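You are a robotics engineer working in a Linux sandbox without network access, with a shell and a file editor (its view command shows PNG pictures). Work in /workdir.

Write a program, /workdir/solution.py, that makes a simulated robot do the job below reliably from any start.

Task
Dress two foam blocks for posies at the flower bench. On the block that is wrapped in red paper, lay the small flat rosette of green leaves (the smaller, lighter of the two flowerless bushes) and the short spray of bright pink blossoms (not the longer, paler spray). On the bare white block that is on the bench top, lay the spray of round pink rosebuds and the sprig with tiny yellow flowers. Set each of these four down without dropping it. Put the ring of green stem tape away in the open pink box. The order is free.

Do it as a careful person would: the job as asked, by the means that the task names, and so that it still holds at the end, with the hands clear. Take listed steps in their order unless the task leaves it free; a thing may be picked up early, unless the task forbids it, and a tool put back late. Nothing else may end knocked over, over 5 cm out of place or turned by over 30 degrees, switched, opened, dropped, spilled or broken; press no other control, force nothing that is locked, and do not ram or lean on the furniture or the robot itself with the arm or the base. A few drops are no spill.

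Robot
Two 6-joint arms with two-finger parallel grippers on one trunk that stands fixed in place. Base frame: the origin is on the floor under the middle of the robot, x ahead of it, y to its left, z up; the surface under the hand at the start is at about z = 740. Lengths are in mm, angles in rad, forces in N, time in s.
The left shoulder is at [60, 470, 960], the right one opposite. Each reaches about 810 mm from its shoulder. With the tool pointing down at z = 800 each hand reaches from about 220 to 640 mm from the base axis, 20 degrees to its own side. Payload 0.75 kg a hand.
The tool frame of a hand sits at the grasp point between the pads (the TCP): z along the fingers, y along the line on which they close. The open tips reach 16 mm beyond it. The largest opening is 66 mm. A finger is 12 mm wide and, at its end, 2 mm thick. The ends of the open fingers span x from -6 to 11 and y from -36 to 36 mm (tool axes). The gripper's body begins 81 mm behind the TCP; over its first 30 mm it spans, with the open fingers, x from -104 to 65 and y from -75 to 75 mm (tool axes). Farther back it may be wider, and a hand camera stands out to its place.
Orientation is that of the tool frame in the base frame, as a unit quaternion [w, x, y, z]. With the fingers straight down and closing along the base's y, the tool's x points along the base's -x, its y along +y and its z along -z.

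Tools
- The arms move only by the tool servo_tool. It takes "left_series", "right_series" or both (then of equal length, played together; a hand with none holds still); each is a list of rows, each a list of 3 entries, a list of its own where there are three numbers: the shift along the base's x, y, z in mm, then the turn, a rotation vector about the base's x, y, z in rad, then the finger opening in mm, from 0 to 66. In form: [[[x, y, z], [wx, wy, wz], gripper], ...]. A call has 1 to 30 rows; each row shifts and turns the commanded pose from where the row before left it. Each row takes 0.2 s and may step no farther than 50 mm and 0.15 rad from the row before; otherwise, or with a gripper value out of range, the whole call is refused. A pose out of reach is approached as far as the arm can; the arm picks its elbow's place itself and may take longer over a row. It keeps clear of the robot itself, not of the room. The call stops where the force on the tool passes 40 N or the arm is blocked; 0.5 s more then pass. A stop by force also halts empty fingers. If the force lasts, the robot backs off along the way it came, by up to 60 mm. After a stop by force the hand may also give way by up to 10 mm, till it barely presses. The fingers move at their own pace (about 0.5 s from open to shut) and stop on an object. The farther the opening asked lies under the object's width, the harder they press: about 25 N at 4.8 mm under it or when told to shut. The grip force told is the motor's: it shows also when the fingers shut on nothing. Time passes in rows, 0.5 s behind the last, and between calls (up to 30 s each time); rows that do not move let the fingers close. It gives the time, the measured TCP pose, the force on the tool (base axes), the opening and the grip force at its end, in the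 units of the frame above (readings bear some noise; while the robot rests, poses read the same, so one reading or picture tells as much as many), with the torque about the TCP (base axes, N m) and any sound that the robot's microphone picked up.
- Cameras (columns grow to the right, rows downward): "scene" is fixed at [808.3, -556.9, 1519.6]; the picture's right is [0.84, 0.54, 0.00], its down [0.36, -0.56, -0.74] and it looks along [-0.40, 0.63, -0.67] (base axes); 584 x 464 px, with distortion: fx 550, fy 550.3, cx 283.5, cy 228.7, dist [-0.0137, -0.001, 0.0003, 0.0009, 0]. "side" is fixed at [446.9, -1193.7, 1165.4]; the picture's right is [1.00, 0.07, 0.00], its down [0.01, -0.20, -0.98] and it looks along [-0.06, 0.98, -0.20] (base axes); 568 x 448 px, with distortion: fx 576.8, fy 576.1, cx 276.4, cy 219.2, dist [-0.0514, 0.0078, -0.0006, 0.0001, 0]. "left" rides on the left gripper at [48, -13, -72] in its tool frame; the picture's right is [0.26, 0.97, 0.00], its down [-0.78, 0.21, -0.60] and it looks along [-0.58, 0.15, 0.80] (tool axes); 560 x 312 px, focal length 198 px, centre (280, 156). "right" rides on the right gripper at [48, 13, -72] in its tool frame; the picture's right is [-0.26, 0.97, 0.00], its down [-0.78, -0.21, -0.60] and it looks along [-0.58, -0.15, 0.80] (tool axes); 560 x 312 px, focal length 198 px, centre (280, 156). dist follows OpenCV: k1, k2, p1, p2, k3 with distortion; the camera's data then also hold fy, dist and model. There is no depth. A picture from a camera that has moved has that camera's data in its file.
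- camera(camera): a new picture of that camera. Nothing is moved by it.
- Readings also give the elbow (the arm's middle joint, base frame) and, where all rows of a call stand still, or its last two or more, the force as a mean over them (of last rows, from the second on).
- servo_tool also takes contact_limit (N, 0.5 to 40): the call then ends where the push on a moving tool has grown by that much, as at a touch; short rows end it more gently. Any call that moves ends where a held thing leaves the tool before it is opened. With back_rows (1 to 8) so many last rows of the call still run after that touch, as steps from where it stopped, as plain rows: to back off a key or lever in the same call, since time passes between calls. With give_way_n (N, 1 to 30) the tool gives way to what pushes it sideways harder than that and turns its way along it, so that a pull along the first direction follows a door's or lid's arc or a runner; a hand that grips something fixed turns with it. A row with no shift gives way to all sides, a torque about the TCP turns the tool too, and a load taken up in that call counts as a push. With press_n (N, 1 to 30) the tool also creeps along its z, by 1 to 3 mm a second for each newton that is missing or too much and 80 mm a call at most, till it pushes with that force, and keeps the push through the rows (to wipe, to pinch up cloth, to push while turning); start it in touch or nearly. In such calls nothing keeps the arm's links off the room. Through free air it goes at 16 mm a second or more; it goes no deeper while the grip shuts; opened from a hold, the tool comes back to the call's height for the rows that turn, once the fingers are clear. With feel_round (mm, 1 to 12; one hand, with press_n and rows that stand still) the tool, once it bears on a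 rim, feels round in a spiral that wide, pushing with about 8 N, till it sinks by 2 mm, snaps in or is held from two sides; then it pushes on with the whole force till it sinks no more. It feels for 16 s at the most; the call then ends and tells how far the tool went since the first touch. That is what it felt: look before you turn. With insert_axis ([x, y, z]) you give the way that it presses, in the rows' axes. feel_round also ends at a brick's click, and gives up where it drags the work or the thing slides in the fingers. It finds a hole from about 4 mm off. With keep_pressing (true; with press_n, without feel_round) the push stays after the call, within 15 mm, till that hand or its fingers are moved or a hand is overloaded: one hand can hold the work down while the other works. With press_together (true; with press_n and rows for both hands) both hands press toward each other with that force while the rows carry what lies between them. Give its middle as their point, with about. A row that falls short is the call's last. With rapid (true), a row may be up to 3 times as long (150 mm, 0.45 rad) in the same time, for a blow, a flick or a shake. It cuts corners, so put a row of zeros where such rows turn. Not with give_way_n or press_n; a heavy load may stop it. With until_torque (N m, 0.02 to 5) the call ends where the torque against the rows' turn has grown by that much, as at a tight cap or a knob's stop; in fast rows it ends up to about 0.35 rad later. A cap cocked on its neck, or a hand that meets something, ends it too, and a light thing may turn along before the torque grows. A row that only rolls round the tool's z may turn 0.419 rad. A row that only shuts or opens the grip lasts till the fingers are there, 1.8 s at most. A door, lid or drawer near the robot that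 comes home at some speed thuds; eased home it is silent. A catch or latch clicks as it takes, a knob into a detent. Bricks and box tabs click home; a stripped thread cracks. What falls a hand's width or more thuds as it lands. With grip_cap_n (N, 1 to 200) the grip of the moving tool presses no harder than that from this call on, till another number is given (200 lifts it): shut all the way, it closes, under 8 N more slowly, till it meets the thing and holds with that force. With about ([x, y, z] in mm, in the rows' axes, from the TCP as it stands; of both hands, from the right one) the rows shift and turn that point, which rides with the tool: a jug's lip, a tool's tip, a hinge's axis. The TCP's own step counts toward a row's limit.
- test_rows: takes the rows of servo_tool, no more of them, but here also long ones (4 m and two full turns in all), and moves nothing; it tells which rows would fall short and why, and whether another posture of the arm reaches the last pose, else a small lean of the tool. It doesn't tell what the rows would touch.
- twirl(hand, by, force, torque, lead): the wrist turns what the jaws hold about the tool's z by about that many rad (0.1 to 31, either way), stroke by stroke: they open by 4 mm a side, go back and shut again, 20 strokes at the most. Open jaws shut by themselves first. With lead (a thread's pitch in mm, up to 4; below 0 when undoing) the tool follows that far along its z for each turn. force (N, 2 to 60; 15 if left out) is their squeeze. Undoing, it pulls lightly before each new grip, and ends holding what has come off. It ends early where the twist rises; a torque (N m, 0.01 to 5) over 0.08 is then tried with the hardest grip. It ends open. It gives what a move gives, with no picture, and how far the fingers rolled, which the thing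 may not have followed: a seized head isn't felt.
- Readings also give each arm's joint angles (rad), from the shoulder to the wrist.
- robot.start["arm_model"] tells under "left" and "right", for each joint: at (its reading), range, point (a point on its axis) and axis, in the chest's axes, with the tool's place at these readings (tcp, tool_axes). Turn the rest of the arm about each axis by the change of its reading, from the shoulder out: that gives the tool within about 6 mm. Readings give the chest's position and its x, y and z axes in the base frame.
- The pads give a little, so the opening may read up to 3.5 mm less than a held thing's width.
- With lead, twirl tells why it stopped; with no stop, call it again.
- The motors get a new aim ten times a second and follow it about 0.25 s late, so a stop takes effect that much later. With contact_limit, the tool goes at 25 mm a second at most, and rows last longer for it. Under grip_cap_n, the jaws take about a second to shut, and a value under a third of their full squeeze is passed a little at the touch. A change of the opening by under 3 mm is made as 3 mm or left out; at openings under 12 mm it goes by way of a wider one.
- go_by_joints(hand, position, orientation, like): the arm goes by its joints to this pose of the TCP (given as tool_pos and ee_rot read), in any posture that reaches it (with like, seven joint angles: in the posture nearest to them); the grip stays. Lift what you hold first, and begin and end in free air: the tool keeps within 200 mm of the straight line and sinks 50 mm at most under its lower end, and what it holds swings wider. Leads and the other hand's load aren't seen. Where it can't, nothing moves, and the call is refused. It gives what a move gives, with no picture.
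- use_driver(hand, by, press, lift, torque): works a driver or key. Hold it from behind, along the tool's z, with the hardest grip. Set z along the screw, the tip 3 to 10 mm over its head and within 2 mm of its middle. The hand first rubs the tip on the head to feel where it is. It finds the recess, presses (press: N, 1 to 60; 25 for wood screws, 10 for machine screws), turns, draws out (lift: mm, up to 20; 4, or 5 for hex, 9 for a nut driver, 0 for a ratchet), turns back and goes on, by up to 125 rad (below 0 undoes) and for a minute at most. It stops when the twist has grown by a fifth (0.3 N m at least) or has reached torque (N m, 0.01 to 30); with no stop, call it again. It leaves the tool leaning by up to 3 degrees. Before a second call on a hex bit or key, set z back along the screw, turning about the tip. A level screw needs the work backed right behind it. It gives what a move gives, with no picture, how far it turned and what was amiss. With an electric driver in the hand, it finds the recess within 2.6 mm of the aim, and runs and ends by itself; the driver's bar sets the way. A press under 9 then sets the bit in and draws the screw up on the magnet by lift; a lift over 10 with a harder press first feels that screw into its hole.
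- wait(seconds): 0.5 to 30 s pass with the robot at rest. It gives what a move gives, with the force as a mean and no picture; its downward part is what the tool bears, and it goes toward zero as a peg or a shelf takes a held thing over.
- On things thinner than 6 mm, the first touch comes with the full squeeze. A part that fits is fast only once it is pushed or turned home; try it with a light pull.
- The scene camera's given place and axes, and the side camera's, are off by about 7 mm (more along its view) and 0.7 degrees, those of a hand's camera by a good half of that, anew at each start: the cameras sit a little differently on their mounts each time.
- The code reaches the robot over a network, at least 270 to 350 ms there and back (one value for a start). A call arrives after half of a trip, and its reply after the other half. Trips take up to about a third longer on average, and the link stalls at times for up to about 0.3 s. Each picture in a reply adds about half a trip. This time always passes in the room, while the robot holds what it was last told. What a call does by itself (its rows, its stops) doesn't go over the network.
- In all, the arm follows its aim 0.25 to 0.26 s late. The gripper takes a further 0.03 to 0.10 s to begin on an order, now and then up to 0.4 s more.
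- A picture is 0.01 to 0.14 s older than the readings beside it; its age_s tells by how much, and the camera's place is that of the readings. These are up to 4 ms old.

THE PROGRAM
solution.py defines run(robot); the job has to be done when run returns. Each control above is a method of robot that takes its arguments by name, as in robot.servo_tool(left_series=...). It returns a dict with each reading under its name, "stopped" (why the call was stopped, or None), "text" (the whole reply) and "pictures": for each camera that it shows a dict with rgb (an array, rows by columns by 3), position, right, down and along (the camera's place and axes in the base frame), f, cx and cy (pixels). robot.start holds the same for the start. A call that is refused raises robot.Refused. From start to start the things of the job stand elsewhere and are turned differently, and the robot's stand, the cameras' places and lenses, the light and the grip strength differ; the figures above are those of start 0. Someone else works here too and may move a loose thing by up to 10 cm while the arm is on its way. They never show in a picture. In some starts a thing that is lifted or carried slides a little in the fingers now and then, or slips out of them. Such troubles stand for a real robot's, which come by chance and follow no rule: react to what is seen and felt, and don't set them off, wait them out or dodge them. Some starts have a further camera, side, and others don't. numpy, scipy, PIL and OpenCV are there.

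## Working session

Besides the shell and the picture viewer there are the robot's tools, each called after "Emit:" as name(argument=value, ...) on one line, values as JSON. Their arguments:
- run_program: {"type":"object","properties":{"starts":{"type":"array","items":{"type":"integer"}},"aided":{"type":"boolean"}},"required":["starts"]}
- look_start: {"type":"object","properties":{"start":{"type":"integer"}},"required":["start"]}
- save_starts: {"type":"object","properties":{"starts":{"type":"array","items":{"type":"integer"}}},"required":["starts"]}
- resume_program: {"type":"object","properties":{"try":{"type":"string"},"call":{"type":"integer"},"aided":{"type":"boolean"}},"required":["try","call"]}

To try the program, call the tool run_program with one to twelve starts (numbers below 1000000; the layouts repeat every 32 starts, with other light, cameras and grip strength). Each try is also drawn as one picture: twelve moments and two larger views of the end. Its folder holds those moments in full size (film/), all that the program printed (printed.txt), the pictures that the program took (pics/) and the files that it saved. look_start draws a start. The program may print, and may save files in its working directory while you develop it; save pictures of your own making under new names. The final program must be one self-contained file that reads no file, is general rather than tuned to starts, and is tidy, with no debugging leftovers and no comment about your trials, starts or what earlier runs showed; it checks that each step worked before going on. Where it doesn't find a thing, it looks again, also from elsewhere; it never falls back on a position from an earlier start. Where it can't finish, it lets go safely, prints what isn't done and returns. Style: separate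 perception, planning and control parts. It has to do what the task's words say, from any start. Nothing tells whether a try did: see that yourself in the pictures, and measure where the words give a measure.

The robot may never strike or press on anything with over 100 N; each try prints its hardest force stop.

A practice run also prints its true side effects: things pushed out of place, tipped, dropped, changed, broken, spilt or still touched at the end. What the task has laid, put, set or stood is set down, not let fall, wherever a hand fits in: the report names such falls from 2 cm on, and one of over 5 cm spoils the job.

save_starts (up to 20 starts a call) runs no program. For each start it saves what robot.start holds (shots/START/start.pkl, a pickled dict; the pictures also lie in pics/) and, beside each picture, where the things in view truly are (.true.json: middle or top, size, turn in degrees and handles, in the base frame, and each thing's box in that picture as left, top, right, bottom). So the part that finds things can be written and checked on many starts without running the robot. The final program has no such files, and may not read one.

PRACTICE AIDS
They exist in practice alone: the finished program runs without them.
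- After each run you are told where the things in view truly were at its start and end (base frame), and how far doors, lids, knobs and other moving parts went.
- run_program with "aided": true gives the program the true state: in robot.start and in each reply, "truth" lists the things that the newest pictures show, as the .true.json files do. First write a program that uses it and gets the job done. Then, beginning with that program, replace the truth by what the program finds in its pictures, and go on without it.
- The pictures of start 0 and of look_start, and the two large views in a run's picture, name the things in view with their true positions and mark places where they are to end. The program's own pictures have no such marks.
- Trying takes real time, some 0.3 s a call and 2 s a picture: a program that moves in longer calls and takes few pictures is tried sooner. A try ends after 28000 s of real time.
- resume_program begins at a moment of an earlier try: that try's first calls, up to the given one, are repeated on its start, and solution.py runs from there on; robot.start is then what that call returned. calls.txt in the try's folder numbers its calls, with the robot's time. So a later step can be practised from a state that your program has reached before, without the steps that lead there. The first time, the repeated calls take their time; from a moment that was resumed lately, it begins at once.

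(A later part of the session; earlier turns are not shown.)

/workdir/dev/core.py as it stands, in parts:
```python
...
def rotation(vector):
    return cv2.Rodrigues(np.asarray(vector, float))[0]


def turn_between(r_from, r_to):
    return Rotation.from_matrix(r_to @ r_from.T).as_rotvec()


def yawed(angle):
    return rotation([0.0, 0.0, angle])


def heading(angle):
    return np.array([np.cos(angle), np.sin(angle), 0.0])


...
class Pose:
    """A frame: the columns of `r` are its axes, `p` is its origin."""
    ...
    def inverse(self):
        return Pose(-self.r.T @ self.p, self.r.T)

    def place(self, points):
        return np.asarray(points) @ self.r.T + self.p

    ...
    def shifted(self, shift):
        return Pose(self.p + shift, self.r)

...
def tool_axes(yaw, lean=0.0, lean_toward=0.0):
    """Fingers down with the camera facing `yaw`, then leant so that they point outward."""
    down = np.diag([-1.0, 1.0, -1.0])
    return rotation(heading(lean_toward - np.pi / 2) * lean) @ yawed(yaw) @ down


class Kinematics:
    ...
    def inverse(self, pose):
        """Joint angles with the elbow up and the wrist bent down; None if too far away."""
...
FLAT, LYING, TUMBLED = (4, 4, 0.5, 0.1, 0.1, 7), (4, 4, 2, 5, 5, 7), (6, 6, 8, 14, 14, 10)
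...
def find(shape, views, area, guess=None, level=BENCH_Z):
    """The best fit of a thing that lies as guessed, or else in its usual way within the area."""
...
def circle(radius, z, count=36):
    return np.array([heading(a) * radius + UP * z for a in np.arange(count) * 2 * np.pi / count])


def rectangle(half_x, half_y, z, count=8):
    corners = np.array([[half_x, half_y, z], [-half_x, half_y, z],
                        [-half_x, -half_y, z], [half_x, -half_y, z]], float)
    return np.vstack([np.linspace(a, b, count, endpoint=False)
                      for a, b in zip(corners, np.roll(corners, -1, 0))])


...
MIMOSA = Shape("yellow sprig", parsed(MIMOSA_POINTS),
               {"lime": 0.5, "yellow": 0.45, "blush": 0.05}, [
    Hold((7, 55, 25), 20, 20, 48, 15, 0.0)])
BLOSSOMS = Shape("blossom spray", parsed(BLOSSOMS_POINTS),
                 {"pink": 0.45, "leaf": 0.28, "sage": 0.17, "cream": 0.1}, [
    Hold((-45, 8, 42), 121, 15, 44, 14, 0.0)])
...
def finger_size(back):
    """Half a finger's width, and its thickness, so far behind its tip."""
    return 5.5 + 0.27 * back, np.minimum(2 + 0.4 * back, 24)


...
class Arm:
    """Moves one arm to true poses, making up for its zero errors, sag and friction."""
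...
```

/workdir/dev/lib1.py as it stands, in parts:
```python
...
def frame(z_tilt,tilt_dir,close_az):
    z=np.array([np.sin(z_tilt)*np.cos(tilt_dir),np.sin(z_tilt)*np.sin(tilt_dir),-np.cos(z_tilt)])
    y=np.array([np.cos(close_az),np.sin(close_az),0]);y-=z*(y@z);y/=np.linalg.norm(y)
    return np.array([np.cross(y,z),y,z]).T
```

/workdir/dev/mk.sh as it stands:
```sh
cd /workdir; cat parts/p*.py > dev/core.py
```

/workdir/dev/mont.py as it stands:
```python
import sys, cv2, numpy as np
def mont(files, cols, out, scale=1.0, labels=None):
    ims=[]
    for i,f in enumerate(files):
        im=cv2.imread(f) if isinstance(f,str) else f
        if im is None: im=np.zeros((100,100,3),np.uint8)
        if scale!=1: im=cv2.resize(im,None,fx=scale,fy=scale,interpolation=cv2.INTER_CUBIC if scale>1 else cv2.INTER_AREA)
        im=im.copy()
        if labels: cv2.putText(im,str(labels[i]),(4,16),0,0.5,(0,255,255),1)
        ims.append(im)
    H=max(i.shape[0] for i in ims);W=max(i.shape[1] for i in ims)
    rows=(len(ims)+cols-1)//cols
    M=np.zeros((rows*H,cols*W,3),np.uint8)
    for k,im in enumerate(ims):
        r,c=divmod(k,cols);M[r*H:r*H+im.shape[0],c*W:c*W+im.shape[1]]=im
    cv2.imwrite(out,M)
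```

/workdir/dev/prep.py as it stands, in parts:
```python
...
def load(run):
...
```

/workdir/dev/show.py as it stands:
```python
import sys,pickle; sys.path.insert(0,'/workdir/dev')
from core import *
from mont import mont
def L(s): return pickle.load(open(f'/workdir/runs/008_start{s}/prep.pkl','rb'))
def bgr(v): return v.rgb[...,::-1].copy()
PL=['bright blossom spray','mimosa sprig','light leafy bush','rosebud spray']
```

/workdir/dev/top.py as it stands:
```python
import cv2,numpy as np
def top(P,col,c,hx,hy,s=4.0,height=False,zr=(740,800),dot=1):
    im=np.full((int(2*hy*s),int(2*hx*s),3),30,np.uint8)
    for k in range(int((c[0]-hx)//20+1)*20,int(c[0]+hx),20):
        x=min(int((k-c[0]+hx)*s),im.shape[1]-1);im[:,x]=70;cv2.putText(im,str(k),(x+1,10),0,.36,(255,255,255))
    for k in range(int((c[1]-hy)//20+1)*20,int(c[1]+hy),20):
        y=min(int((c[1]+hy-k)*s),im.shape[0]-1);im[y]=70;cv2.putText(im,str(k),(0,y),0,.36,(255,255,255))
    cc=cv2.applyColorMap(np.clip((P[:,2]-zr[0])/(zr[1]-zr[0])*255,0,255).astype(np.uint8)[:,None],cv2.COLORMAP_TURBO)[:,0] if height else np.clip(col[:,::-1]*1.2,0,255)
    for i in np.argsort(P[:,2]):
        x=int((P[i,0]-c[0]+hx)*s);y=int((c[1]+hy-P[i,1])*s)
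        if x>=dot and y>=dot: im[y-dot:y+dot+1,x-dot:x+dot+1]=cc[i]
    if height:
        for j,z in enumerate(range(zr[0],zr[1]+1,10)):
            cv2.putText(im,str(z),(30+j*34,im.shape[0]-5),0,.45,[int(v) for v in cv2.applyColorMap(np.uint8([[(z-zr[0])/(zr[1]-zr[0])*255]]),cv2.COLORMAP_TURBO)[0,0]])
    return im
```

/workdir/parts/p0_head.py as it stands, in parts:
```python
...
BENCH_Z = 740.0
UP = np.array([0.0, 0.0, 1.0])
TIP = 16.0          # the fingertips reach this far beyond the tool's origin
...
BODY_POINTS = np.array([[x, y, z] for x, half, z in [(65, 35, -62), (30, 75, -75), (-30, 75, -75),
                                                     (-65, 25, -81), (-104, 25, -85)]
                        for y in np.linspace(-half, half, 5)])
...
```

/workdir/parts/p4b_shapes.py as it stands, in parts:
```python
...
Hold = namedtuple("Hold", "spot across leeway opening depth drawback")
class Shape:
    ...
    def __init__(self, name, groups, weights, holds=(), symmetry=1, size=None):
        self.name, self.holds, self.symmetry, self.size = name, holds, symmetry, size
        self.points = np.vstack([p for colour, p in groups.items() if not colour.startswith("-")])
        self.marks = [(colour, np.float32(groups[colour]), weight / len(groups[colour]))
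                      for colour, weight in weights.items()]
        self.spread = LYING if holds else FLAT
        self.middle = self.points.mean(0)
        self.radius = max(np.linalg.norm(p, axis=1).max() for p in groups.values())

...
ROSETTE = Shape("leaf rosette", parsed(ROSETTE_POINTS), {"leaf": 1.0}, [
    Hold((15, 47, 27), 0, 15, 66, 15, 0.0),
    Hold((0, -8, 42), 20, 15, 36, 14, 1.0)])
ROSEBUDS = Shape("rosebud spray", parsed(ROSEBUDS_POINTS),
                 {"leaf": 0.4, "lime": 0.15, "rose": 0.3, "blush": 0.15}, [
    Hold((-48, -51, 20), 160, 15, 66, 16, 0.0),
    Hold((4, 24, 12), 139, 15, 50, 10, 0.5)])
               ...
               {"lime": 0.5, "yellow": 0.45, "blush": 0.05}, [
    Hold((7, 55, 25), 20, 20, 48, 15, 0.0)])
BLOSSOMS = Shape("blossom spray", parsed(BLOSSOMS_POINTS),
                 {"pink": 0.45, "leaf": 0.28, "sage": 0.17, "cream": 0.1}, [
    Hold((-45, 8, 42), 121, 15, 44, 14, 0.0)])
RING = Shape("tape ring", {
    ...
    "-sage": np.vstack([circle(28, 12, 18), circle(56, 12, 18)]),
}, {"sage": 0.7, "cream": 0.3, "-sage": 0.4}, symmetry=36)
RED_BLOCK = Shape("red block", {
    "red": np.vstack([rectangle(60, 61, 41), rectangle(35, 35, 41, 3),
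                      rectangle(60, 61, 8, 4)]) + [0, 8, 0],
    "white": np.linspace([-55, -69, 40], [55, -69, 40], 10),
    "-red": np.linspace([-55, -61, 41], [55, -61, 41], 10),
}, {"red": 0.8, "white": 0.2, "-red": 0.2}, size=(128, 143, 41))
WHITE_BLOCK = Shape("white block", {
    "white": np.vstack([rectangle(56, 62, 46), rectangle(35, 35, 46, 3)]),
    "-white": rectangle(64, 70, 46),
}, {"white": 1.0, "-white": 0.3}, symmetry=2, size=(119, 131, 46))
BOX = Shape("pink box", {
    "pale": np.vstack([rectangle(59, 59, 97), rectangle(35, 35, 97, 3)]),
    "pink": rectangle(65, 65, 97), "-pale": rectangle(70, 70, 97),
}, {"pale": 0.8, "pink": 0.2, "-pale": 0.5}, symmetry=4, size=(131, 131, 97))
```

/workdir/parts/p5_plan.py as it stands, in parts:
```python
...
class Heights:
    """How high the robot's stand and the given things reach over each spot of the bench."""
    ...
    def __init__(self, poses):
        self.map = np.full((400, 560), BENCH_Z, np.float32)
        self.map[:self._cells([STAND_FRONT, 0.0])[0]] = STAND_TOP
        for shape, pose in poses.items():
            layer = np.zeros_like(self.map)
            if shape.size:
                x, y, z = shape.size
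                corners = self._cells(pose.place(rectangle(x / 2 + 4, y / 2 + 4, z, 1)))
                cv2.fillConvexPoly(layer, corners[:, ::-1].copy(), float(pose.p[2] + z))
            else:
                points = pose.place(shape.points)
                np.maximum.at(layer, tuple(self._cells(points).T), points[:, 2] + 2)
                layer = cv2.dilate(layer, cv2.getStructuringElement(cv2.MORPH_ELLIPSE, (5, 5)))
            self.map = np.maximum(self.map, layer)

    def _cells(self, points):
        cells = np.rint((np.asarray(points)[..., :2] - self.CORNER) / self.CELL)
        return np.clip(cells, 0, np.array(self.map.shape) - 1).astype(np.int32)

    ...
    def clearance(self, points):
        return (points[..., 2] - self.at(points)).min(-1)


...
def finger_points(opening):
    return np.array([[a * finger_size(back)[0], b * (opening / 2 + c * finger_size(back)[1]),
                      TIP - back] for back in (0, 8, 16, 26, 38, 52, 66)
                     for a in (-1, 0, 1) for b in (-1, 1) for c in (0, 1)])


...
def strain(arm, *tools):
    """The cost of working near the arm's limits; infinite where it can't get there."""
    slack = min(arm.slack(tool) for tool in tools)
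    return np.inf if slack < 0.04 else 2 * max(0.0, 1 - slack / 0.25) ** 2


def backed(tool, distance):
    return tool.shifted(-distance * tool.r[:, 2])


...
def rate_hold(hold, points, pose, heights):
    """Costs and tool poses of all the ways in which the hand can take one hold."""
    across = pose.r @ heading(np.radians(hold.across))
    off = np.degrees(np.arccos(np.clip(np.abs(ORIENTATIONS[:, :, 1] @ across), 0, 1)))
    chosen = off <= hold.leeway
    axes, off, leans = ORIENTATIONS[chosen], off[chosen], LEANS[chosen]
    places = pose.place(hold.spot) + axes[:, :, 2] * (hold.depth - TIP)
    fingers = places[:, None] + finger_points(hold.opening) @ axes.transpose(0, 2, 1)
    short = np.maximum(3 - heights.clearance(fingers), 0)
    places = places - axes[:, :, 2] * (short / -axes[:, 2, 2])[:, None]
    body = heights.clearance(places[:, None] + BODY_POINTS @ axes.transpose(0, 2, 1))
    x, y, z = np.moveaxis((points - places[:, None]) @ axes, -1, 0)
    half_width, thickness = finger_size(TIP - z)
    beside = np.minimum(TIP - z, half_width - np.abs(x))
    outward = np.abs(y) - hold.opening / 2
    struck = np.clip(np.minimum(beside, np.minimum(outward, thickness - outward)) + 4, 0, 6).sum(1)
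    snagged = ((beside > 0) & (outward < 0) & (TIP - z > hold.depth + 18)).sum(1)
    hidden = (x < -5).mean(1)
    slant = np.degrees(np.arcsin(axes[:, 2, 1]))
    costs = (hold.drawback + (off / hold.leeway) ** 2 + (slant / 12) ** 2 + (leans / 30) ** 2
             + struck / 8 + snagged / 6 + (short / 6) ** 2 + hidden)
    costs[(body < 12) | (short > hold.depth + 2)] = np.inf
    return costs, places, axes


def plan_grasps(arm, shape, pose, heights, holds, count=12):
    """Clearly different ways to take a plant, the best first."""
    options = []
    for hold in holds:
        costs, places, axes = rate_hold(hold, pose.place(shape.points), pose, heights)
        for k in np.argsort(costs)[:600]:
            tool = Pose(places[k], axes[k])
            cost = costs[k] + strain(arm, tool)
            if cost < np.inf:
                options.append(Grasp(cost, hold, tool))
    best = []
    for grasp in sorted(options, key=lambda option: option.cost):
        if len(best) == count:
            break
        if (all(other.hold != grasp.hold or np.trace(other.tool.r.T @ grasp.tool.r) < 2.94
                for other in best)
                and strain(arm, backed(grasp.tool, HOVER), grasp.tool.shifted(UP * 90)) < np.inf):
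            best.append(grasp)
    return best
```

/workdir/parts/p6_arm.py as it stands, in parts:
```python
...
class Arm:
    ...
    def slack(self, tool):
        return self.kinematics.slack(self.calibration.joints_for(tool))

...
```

View /workdir/view/m0.png

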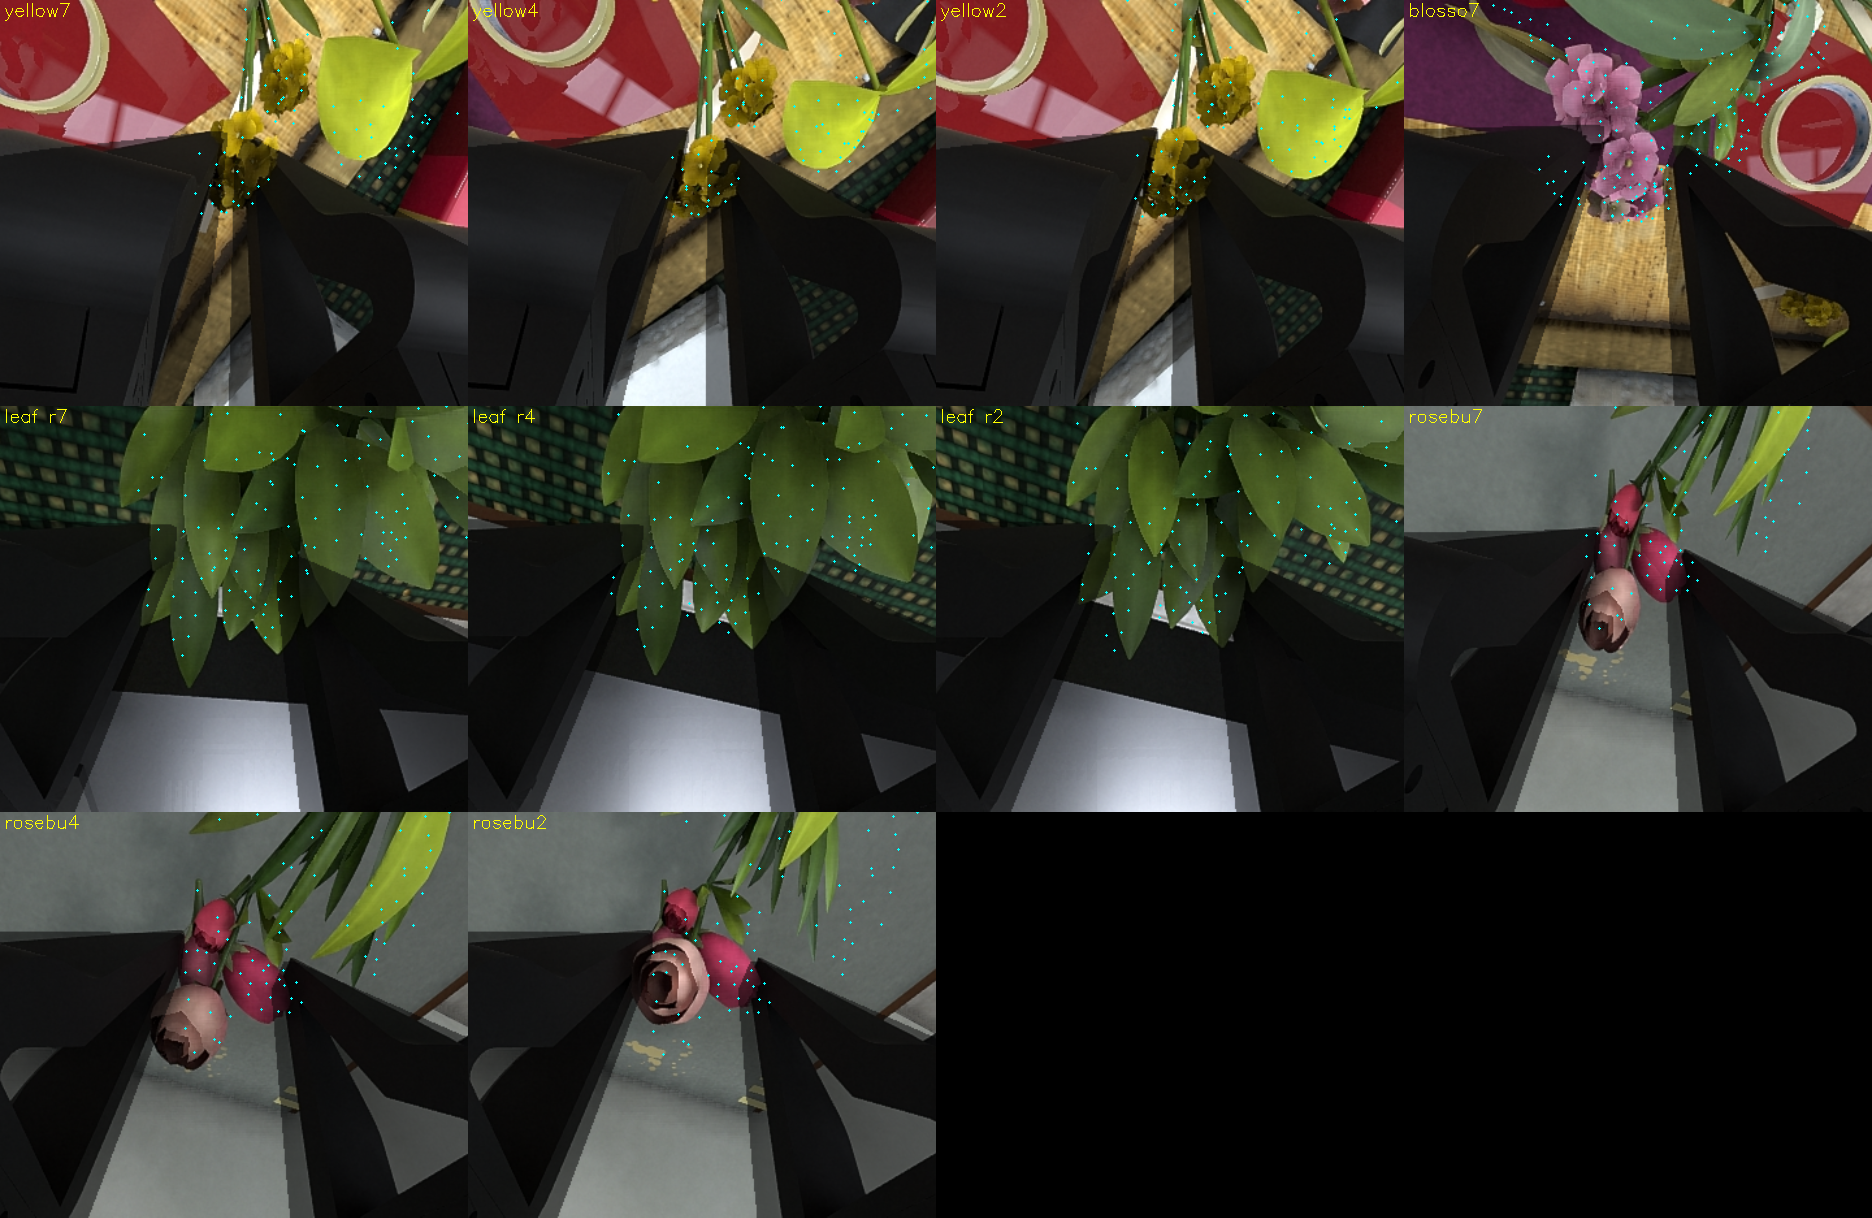

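```bash
cd /workdir; cat > dev/t9.py <<'E'
import sys,time; sys.path.insert(0,'/workdir/dev')
from show import *
C=pickle.load(open('dev/clouds1.pkl','rb'))
def dense(n,sh):
    P,col,c=C[n];P=P-[c[0],c[1],740];_,i=np.unique(np.floor(P/2).astype(int),axis=0,return_index=True)
    return np.vstack([P[i],sh.points]),np.vstack([col[i],np.full((len(sh.points),3),120)])
def clear(P,tip,R,op):
    x,y,z=((P-tip)@R).T;s=-z;hw,th=finger_size(np.maximum(s,0));o=np.abs(y)-op/2
    d=np.linalg.norm(np.maximum(np.c_[-s,np.abs(x)-hw,np.maximum(-o,o-th)],0),axis=1)
    inn=(s>0)&(np.abs(x)<hw)&(o<0)
    return d[y>0].min(),d[y<0].min(),(y[inn].min(),y[inn].max()) if inn.any() else (0,0),inn.sum(),s[inn].max() if inn.any() else 0
def axes(az,lean,slant=0):
    y=heading(np.radians(az));z=rotation(y*np.radians(lean))@[0,0,-1.];R=np.c_[np.cross(y,z),y,z];return R@rotation([np.radians(slant),0,0])
def pic(P,col,tip,R,op,k=5):
    L=(P-tip)@R;im=np.full((400,400,3),20,np.uint8)
    for i in np.argsort(-L[:,2]):
        c=col[i,::-1]*(1.2 if L[i,2]<0 else .45);cv2.circle(im,(int(200+L[i,1]*k),int(200-L[i,0]*k)),5,np.clip(c,0,255).tolist(),-1)
    for s,c in((0,(255,255,0)),(15,(0,255,255)),(30,(0,0,255))):
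        hw,th=finger_size(s)
        for b in(-1,1):cv2.rectangle(im,(int(200+b*op/2*k),int(200-hw*k)),(int(200+b*(op/2+th)*k),int(200+hw*k)),c,1)
    return im
if __name__=='__main__':
  ims=[]
  P,col=dense(PL[0],BLOSSOMS);P=P[k:=np.linalg.norm(P-[-42,9,50],axis=1)<60];col=col[k];res=[]
  for az in range(84,136,6):
    for op in(30,36,42):
      for t in range(-54,-28,3):
        for u in(-4,-2,0,2,4):
          R=axes(az,-28);sp=np.array([t,9+(t+42)*.5+u,50.]);tip=sp+R[:,2]*11;a,b,ext,n,sm=clear(P,tip,R,op);res.append((min(a,b),az,op,sp,a,b,ext,n,sm))
  res.sort(key=lambda r:-r[0])
  for r in [r for r in res if r[7]>120][:12]:print(r[1:4],np.round(r[4:6],1),np.round(r[6]),r[7],round(r[8]))
  for az,op,sp in((94,50,(-52,5,44)),(114,36,(-42,9,50)),(102,42,(-48,6,50)),([r for r in res if r[7]>120][0][1:4])):
    R=axes(az,-28);ims.append(pic(P,col,np.array(sp)+R[:,2]*11,R,op))
  P,col=dense(PL[1],MIMOSA)
  for az,op,sp,dp in((20,48,(7,55,25),15),(20,42,(7,57,27),13),(35,42,(7,57,27),13),(5,42,(7,57,27),13)):
    R=axes(az,-25);print(R[:,2].round(2),clear(P,np.array(sp)+R[:,2]*dp,R,op));ims.append(pic(P,col,np.array(sp)+R[:,2]*dp,R,op))
  mont(ims,4,'view/m0.png')
E
python dev/t9.py
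```

```text
(84, 42, array([-48.,  10.,  50.])) [3.8 4.7] [-16.  13.] 404 17
(84, 42, array([-48.,   8.,  50.])) [3.4 4.7] [-14.  15.] 411 17
(90, 42, array([-48.,   4.,  50.])) [2.2 3.8] [-10.  18.] 399 18
(90, 42, array([-48.,  10.,  50.])) [2.2 2.4] [-16.  12.] 399 18
(90, 36, array([-48.,   8.,  50.])) [2.1 2.4] [-14.  14.] 399 18
(90, 42, array([-48.,   6.,  50.])) [2.1 3.1] [-12.  16.] 399 18
(90, 42, array([-48.,   8.,  50.])) [2.1 2.4] [-14.  14.] 399 18
(84, 42, array([-48.,   6.,  50.])) [2.1 5.4] [-12.  17.] 414 18
(108, 36, array([-54.,   5.,  50.])) [2.  2.5] [-14.  12.] 307 14
(108, 42, array([-54.,   1.,  50.])) [2.  2.8] [-10.  15.] 274 14
(84, 36, array([-48.,  10.,  50.])) [2.9 1.9] [-16.  13.] 404 17
(90, 36, array([-48.,   6.,  50.])) [1.9 2.4] [-12.  16.] 399 18
[ 0.14 -0.4  -0.91] (np.float64(11.985827346629959), np.float64(1.6845688097835545), (np.float64(-12.373482266826844), np.float64(12.014172653370041)), np.int64(415), np.float64(29.348867429691712))
[ 0.14 -0.4  -0.91] (np.float64(9.669867633281296), np.float64(5.088097164243108), (np.float64(-13.057522553478181), np.float64(11.330132366718704)), np.int64(376), np.float64(24.74198933168421))
[ 0.24 -0.35 -0.91] (np.float64(9.657465945240423), np.float64(0.1279162865847301), (np.float64(-14.423028025735702), np.float64(11.258064999457272)), np.int64(378), np.float64(25.07041326203941))
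[ 0.04 -0.42 -0.91] (np.float64(7.913098131257959), np.float64(9.088245090381228), (np.float64(-11.911754909618772), np.float64(13.086901868742041)), np.int64(362), np.float64(24.395506282337706))
```

View /workdir/view/m0.png

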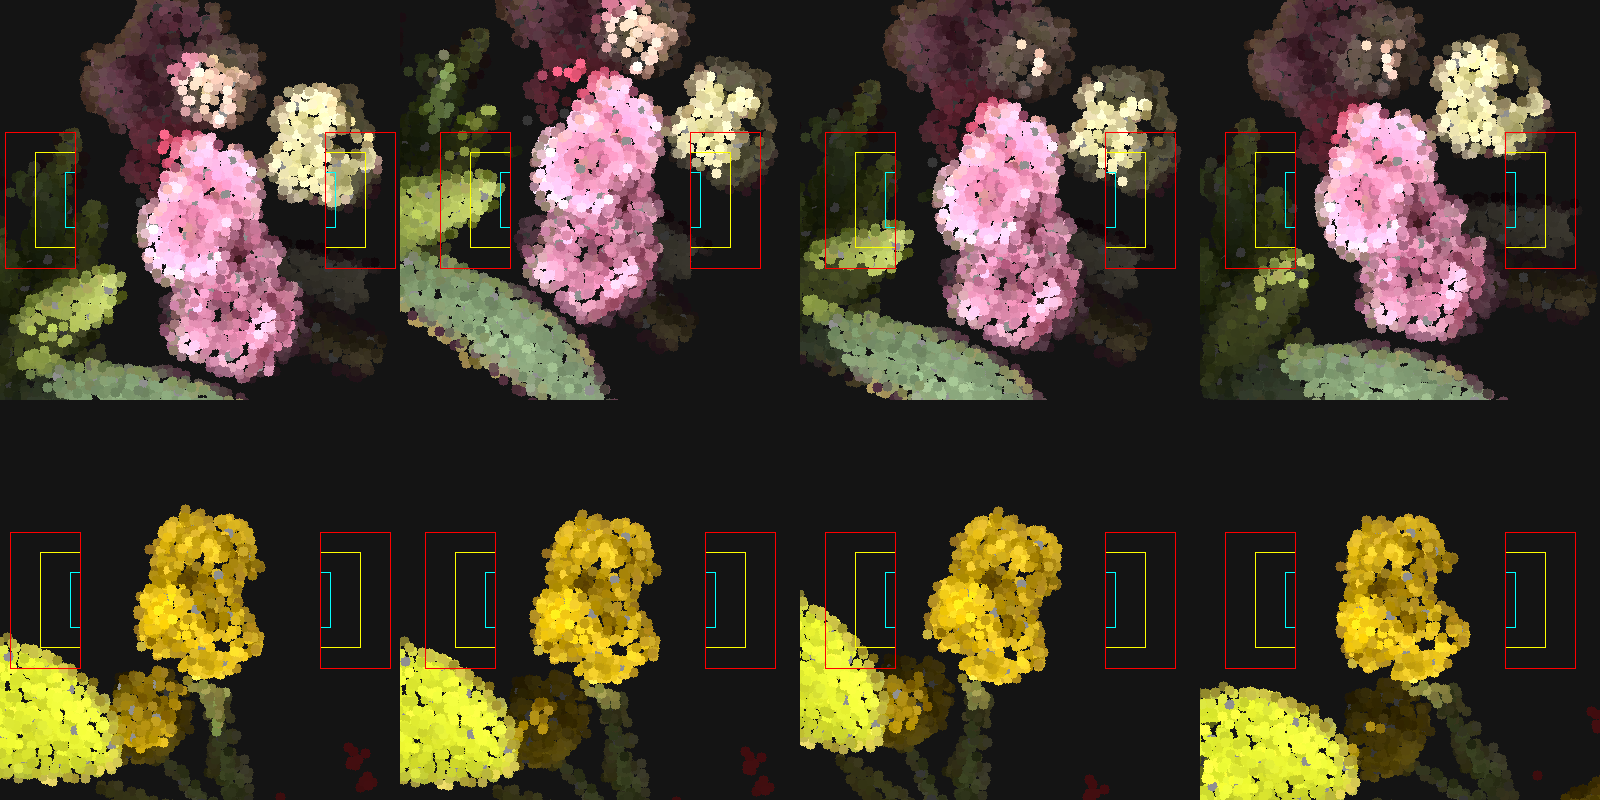

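```bash
cd /workdir; python - <<'E'
p='/workdir/parts/p4b_shapes.py';s=open(p).read()
s=s.replace("Hold((7, 55, 25), 20, 20, 48, 15, 0.0)","Hold((7, 57, 27), 12, 20, 42, 13, 0.0)")
s=s.replace("Hold((-45, 8, 42), 121, 15, 44, 14, 0.0)","Hold((-47, 8, 50), 84, 12, 42, 13, 0.0)")
s=s.replace('''}, {"sage": 0.7, "cream": 0.3, "-sage": 0.4}, symmetry=36)''','''}, {"sage": 0.7, "cream": 0.3, "-sage": 0.4}, [
    Hold(tuple(heading(np.radians(angle)) * 41.5 + UP * 7), angle, 5, 28, 4, 0.0)
    for angle in range(0, 360, 24)], symmetry=36)''')
s=s.replace("LYING if holds else FLAT","LYING if symmetry == 1 and not size else FLAT")
open(p,'w').write(s)
p='/workdir/parts/p5_plan.py';s=open(p).read()
s=s.replace("    hidden = (x < -5).mean(1)\n","").replace(" + hidden)",")")
s=s.replace('''float(pose.p[2] + z))
''','''float(pose.p[2] + z))
                if shape is BOX:
                    corners = self._cells(pose.place(rectangle(x / 2 - 8, y / 2 - 8, z, 1)))
                    cv2.fillConvexPoly(layer, corners[:, ::-1].copy(), BOX_FLOOR)
''')
s=s.replace("def plan_grasps(arm, shape, pose, heights, holds, count=12):","def plan_grasps(arm, shape, pose, heights, holds, count=24):")
s=s.replace("take a plant","take a thing")
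s+='''Placing = namedtuple("Placing", "cost tool")


class Layout:
    """The poses in which a thing can be laid on a block or in the box, with their costs."""

    PITCH, REACH, TURNS = 5, 9, np.radians(np.arange(0, 360, 12))

    def __init__(self, shape, attitude, base, base_pose, heights, follower=None):
        self.shape, self.heights = shape, heights
        ticks = np.arange(-self.REACH, self.REACH + 1) * self.PITCH
        self.spots = np.stack(np.meshgrid(ticks, ticks, [0.0], indexing="ij"), -1).reshape(-1, 3)
        self.turns = [yawed(turn) @ attitude for turn in self.TURNS]
        self.lift = shape.points[:, 2].min() - (shape.points @ attitude[2]).min()
        if base is BOX:
            self.frame = Pose([*base_pose.p[:2], BOX_FLOOR], yawed(base_pose.yaw))
            costs = np.tile((self.spots ** 2).sum(1) / 10 ** 2, (len(self.turns), 1))
        else:
            self.frame = Pose([*base_pose.p[:2], BENCH_Z + base.size[2]], yawed(base_pose.yaw))
            costs = np.array([self._risk(shape, turn, base) for turn in self.turns])
        if follower:
            costs += self._crowding(follower, base)
        for k, turn in enumerate(self.turns):
            points = self.frame.place(self._points(shape, turn) + self.spots[:, None])
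            costs[k] += self._pile_cost(-heights.clearance(points))
        self.costs = costs

    @staticmethod
    def _pile_cost(rise):
        return (np.maximum(rise, 0) / 11) ** 2

    @staticmethod
    def _points(shape, turn):
        points = shape.points @ turn.T
        return points + UP * (shape.points[:, 2].min() - points[:, 2].min())

    def _risk(self, shape, turn, block):
        """Grows as a plant comes near the block's edge, or near tipping over it."""
        half = np.array(block.size[:2]) / 2
        points = self._points(shape, turn)
        middle, feet = points.mean(0), points[points[:, 2] < 24]
        ways = np.array([heading(way) for way in self.TURNS[::2]])
        levers = (feet - middle) @ ways.T - 1.2 * feet[:, 2:]
        borne = (np.abs(feet[:, :2] + self.spots[:, None, :2]) < half - 5).all(-1)
        steadiness = np.where(borne[..., None], levers, -60).max(1).min(1)
        insets = [(half - np.abs(self.spots[:, :2] + centre[:2])).min(1)
                  for centre in (middle, np.zeros(3))]
        return np.exp(-steadiness / 9) + sum(np.exp((28 - inset) / 8) for inset in insets)

    def _crowding(self, follower, block):
        """The least cost of the plant that comes next, for each pose of this one."""
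        hold, size = follower.holds[0], 2 * self.REACH + 1
        hand = Pose(hold.spot + UP * (TIP - hold.depth), tool_axes(np.radians(hold.across + 90)))
        outline = np.vstack([follower.points, hand.place(finger_points(hold.opening))])
        risks = np.array([self._risk(follower, yawed(turn), block) for turn in self.TURNS[::2]])
        ticks = np.arange(1 - size, size) * self.PITCH
        shifts = np.stack(np.meshgrid(ticks, ticks, [0.0], indexing="ij"), -1).reshape(-1, 1, 3)
        origin = np.array([500.0, 0.0, BENCH_Z])
        first = Heights({self.shape: Pose(origin + UP * self.lift, self.turns[0])})
        grid = np.stack(np.divmod(np.arange(size * size), size), -1)
        apart = (grid - grid[:, None] + size - 1) @ [2 * size - 1, 1]
        costs = np.full((len(self.turns), len(self.spots)), np.inf)
        for k, turn in enumerate(self.TURNS):
            for risk, other in zip(risks, self.TURNS[::2]):
                points = (outline @ yawed(other).T + shifts) @ yawed(turn) + origin
                piles = self._pile_cost(-first.clearance(points))
                costs[k] = np.minimum(costs[k], (piles[apart] + risk).min(1))
        return costs

    def best(self, arm, held, opening, limit=np.inf, near=None):
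        """The best pose of the tool to set down a thing that it has at `held` in its frame."""
        best = Placing(limit, None)
        hand = np.vstack([finger_points(opening), BODY_POINTS + [0, 0, 6]])
        for index in np.argsort(self.costs, None)[:2500]:
            k, spot = np.unravel_index(index, self.costs.shape)
            if self.costs[k, spot] >= best.cost:
                break
            pose = self.frame @ Pose(self.spots[spot] + UP * self.lift, self.turns[k])
            tool = pose @ held.inverse()
            rise = max(0.0, -self.heights.clearance(pose.place(self.shape.points)))
            more = max(0.0, -self.heights.clearance(tool.place(hand)) - rise)
            tool = tool.shifted(UP * (rise + more))
            cost = self.costs[k, spot] + (more / 6) ** 2
            if near is not None:
                cost += np.linalg.norm(turn_between(near.r, tool.r))
            if cost < best.cost:
                cost += strain(arm, tool)
            if cost < best.cost and strain(arm, backed(tool, 50), tool.shifted(UP * 70)) < np.inf:
                best = Placing(cost, tool)
        return best


def resting_attitude(pose):
    """A thing is laid in its usual way, unless it lies on another side."""
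    return np.eye(3) if pose.r[2, 2] > 0.7 else pose.r


def choose_grasp(arm, grasps, pose, layout):
    """The grasp that is best for both taking the thing and setting it down."""
    best, least = None, np.inf
    for grasp in grasps:
        held = grasp.tool.inverse() @ pose
        placing = layout.best(arm, held, grasp.hold.opening, least - grasp.cost)
        if placing.tool is not None:
            best, least = grasp, grasp.cost + placing.cost
    return best


'''
open(p,'w').write(s)
p='/workdir/parts/p0_head.py';s=open(p).read()
s=s.replace("UP = np","BOX_FLOOR = BENCH_Z + 2\nUP = np")
open(p,'w').write(s)
E
sh dev/mk.sh
cat > dev/t10.py <<'E'
import sys,time; sys.path.insert(0,'/workdir/dev')
from show import *
from top import top
class R:pass
ims=[]
for s in (1,3,4,6):
    D=L(s);r=R();r.start=D['start'];arm=Arm(r,'left');arm.calibration=D['left'];V=D['left'].views
    poses={sh:find(sh,V,((200,-100),(790,700))).pose for sh in(RED_BLOCK,WHITE_BLOCK,BLOSSOMS,MIMOSA,ROSETTE,ROSEBUDS)}
    for A,B,K in((BLOSSOMS,ROSETTE,RED_BLOCK),(MIMOSA,ROSEBUDS,WHITE_BLOCK)):
        P=[];col=[]
        for sh,fo,c in((A,B,[255,120,160]),(B,None,[90,200,60])):
            t=time.time();H=Heights({k:v for k,v in poses.items() if k is not sh})
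            lay=Layout(sh,np.eye(3),K,poses[K],H,fo);t1=time.time()
            G=plan_grasps(arm,sh,poses[sh],H,sh.holds);t2=time.time();g=choose_grasp(arm,G,poses[sh],lay);held=g.tool.inverse()@poses[sh];pl=lay.best(arm,held,g.hold.opening)
            poses[sh]=pl.tool@held;q=poses[K].inverse()@poses[sh]
            print(s,sh.name,f'min{lay.costs.min():.2f} g{g.cost:.2f}/{G[0].cost:.2f} h{sh.holds.index(g.hold)} p{pl.cost:.2f} lean{np.degrees(np.arccos(-g.tool.r[2,2])):.0f}',q.p.round(),f'sl{arm.slack(pl.tool):.2f} {t1-t:.1f} {t2-t1:.1f} {time.time()-t2:.1f}')
            P.append(q.place(sh.points));col.append(np.tile(c,(len(sh.points),1)));f=(poses[K].inverse()@pl.tool).place(finger_points(g.hold.opening)[:24]);P.append(f);col.append(np.tile([90,90,255],(24,1)))
        im=top(np.vstack(P),np.vstack(col),(0,0),110,110,2,dot=3);x,y=K.size[:2];cv2.rectangle(im,(220-x,220-y),(220+x,220+y),(255,255,255));ims.append(im)
mont(ims,4,'view/m0.png')
E
python dev/t10.py
```

```text
1 blossom spray min1.21 g0.87/0.87 h0 p1.21 lean24 [-10.  20.  41.] sl0.55 11.1 0.0 0.0
1 leaf rosette min0.55 g0.02/0.02 h0 p0.55 lean0 [ 15. -30.  44.] sl0.67 0.2 0.2 0.0
1 yellow sprig min1.73 g1.02/1.02 h0 p1.73 lean22 [ 20. -30.  46.] sl0.58 8.1 0.1 0.0
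1 rosebud spray min1.02 g0.80/0.80 h0 p1.02 lean0 [ 5. 25. 49.] sl0.68 0.1 0.2 0.0
3 blossom spray min1.21 g1.14/1.14 h0 p1.34 lean30 [15. 15. 41.] sl0.57 10.9 0.0 0.0
3 leaf rosette min0.52 g0.01/0.01 h0 p0.67 lean0 [-25. -25.  44.] sl0.26 0.2 0.2 0.0
3 yellow sprig min1.73 g1.29/1.29 h0 p1.73 lean27 [ 20. -30.  46.] sl0.60 7.1 0.1 0.0
3 rosebud spray min1.47 g1.12/1.02 h0 p1.59 lean8 [ 5. 30. 46.] sl0.46 0.2 0.3 0.0
4 blossom spray min1.21 g1.09/1.09 h0 p1.49 lean24 [-15. -15.  41.] sl0.32 10.9 0.0 0.0
4 leaf rosette min0.72 g1.27/0.05 h0 p0.99 lean24 [25. 30. 41.] sl0.19 0.2 0.2 0.1
4 yellow sprig min1.73 g1.17/1.17 h0 p1.76 lean27 [ 20. -30.  47.] sl0.22 7.2 0.1 0.0
4 rosebud spray min1.59 g0.71/0.57 h0 p1.59 lean0 [ 5. 30. 47.] sl0.63 0.2 0.2 0.0
6 blossom spray min1.21 g1.20/1.20 h0 p1.21 lean30 [-10.  20.  41.] sl0.52 9.9 0.0 0.0
6 leaf rosette min0.61 g0.14/0.14 h0 p0.90 lean0 [ 30. -35.  41.] sl0.41 0.2 0.2 0.0
6 yellow sprig min1.73 g1.33/1.33 h0 p1.73 lean27 [ 20. -30.  46.] sl0.27 6.3 0.1 0.0
6 rosebud spray min1.47 g0.80/0.53 h0 p1.59 lean0 [ 5. 30. 46.] sl0.66 0.1 0.2 0.0
```

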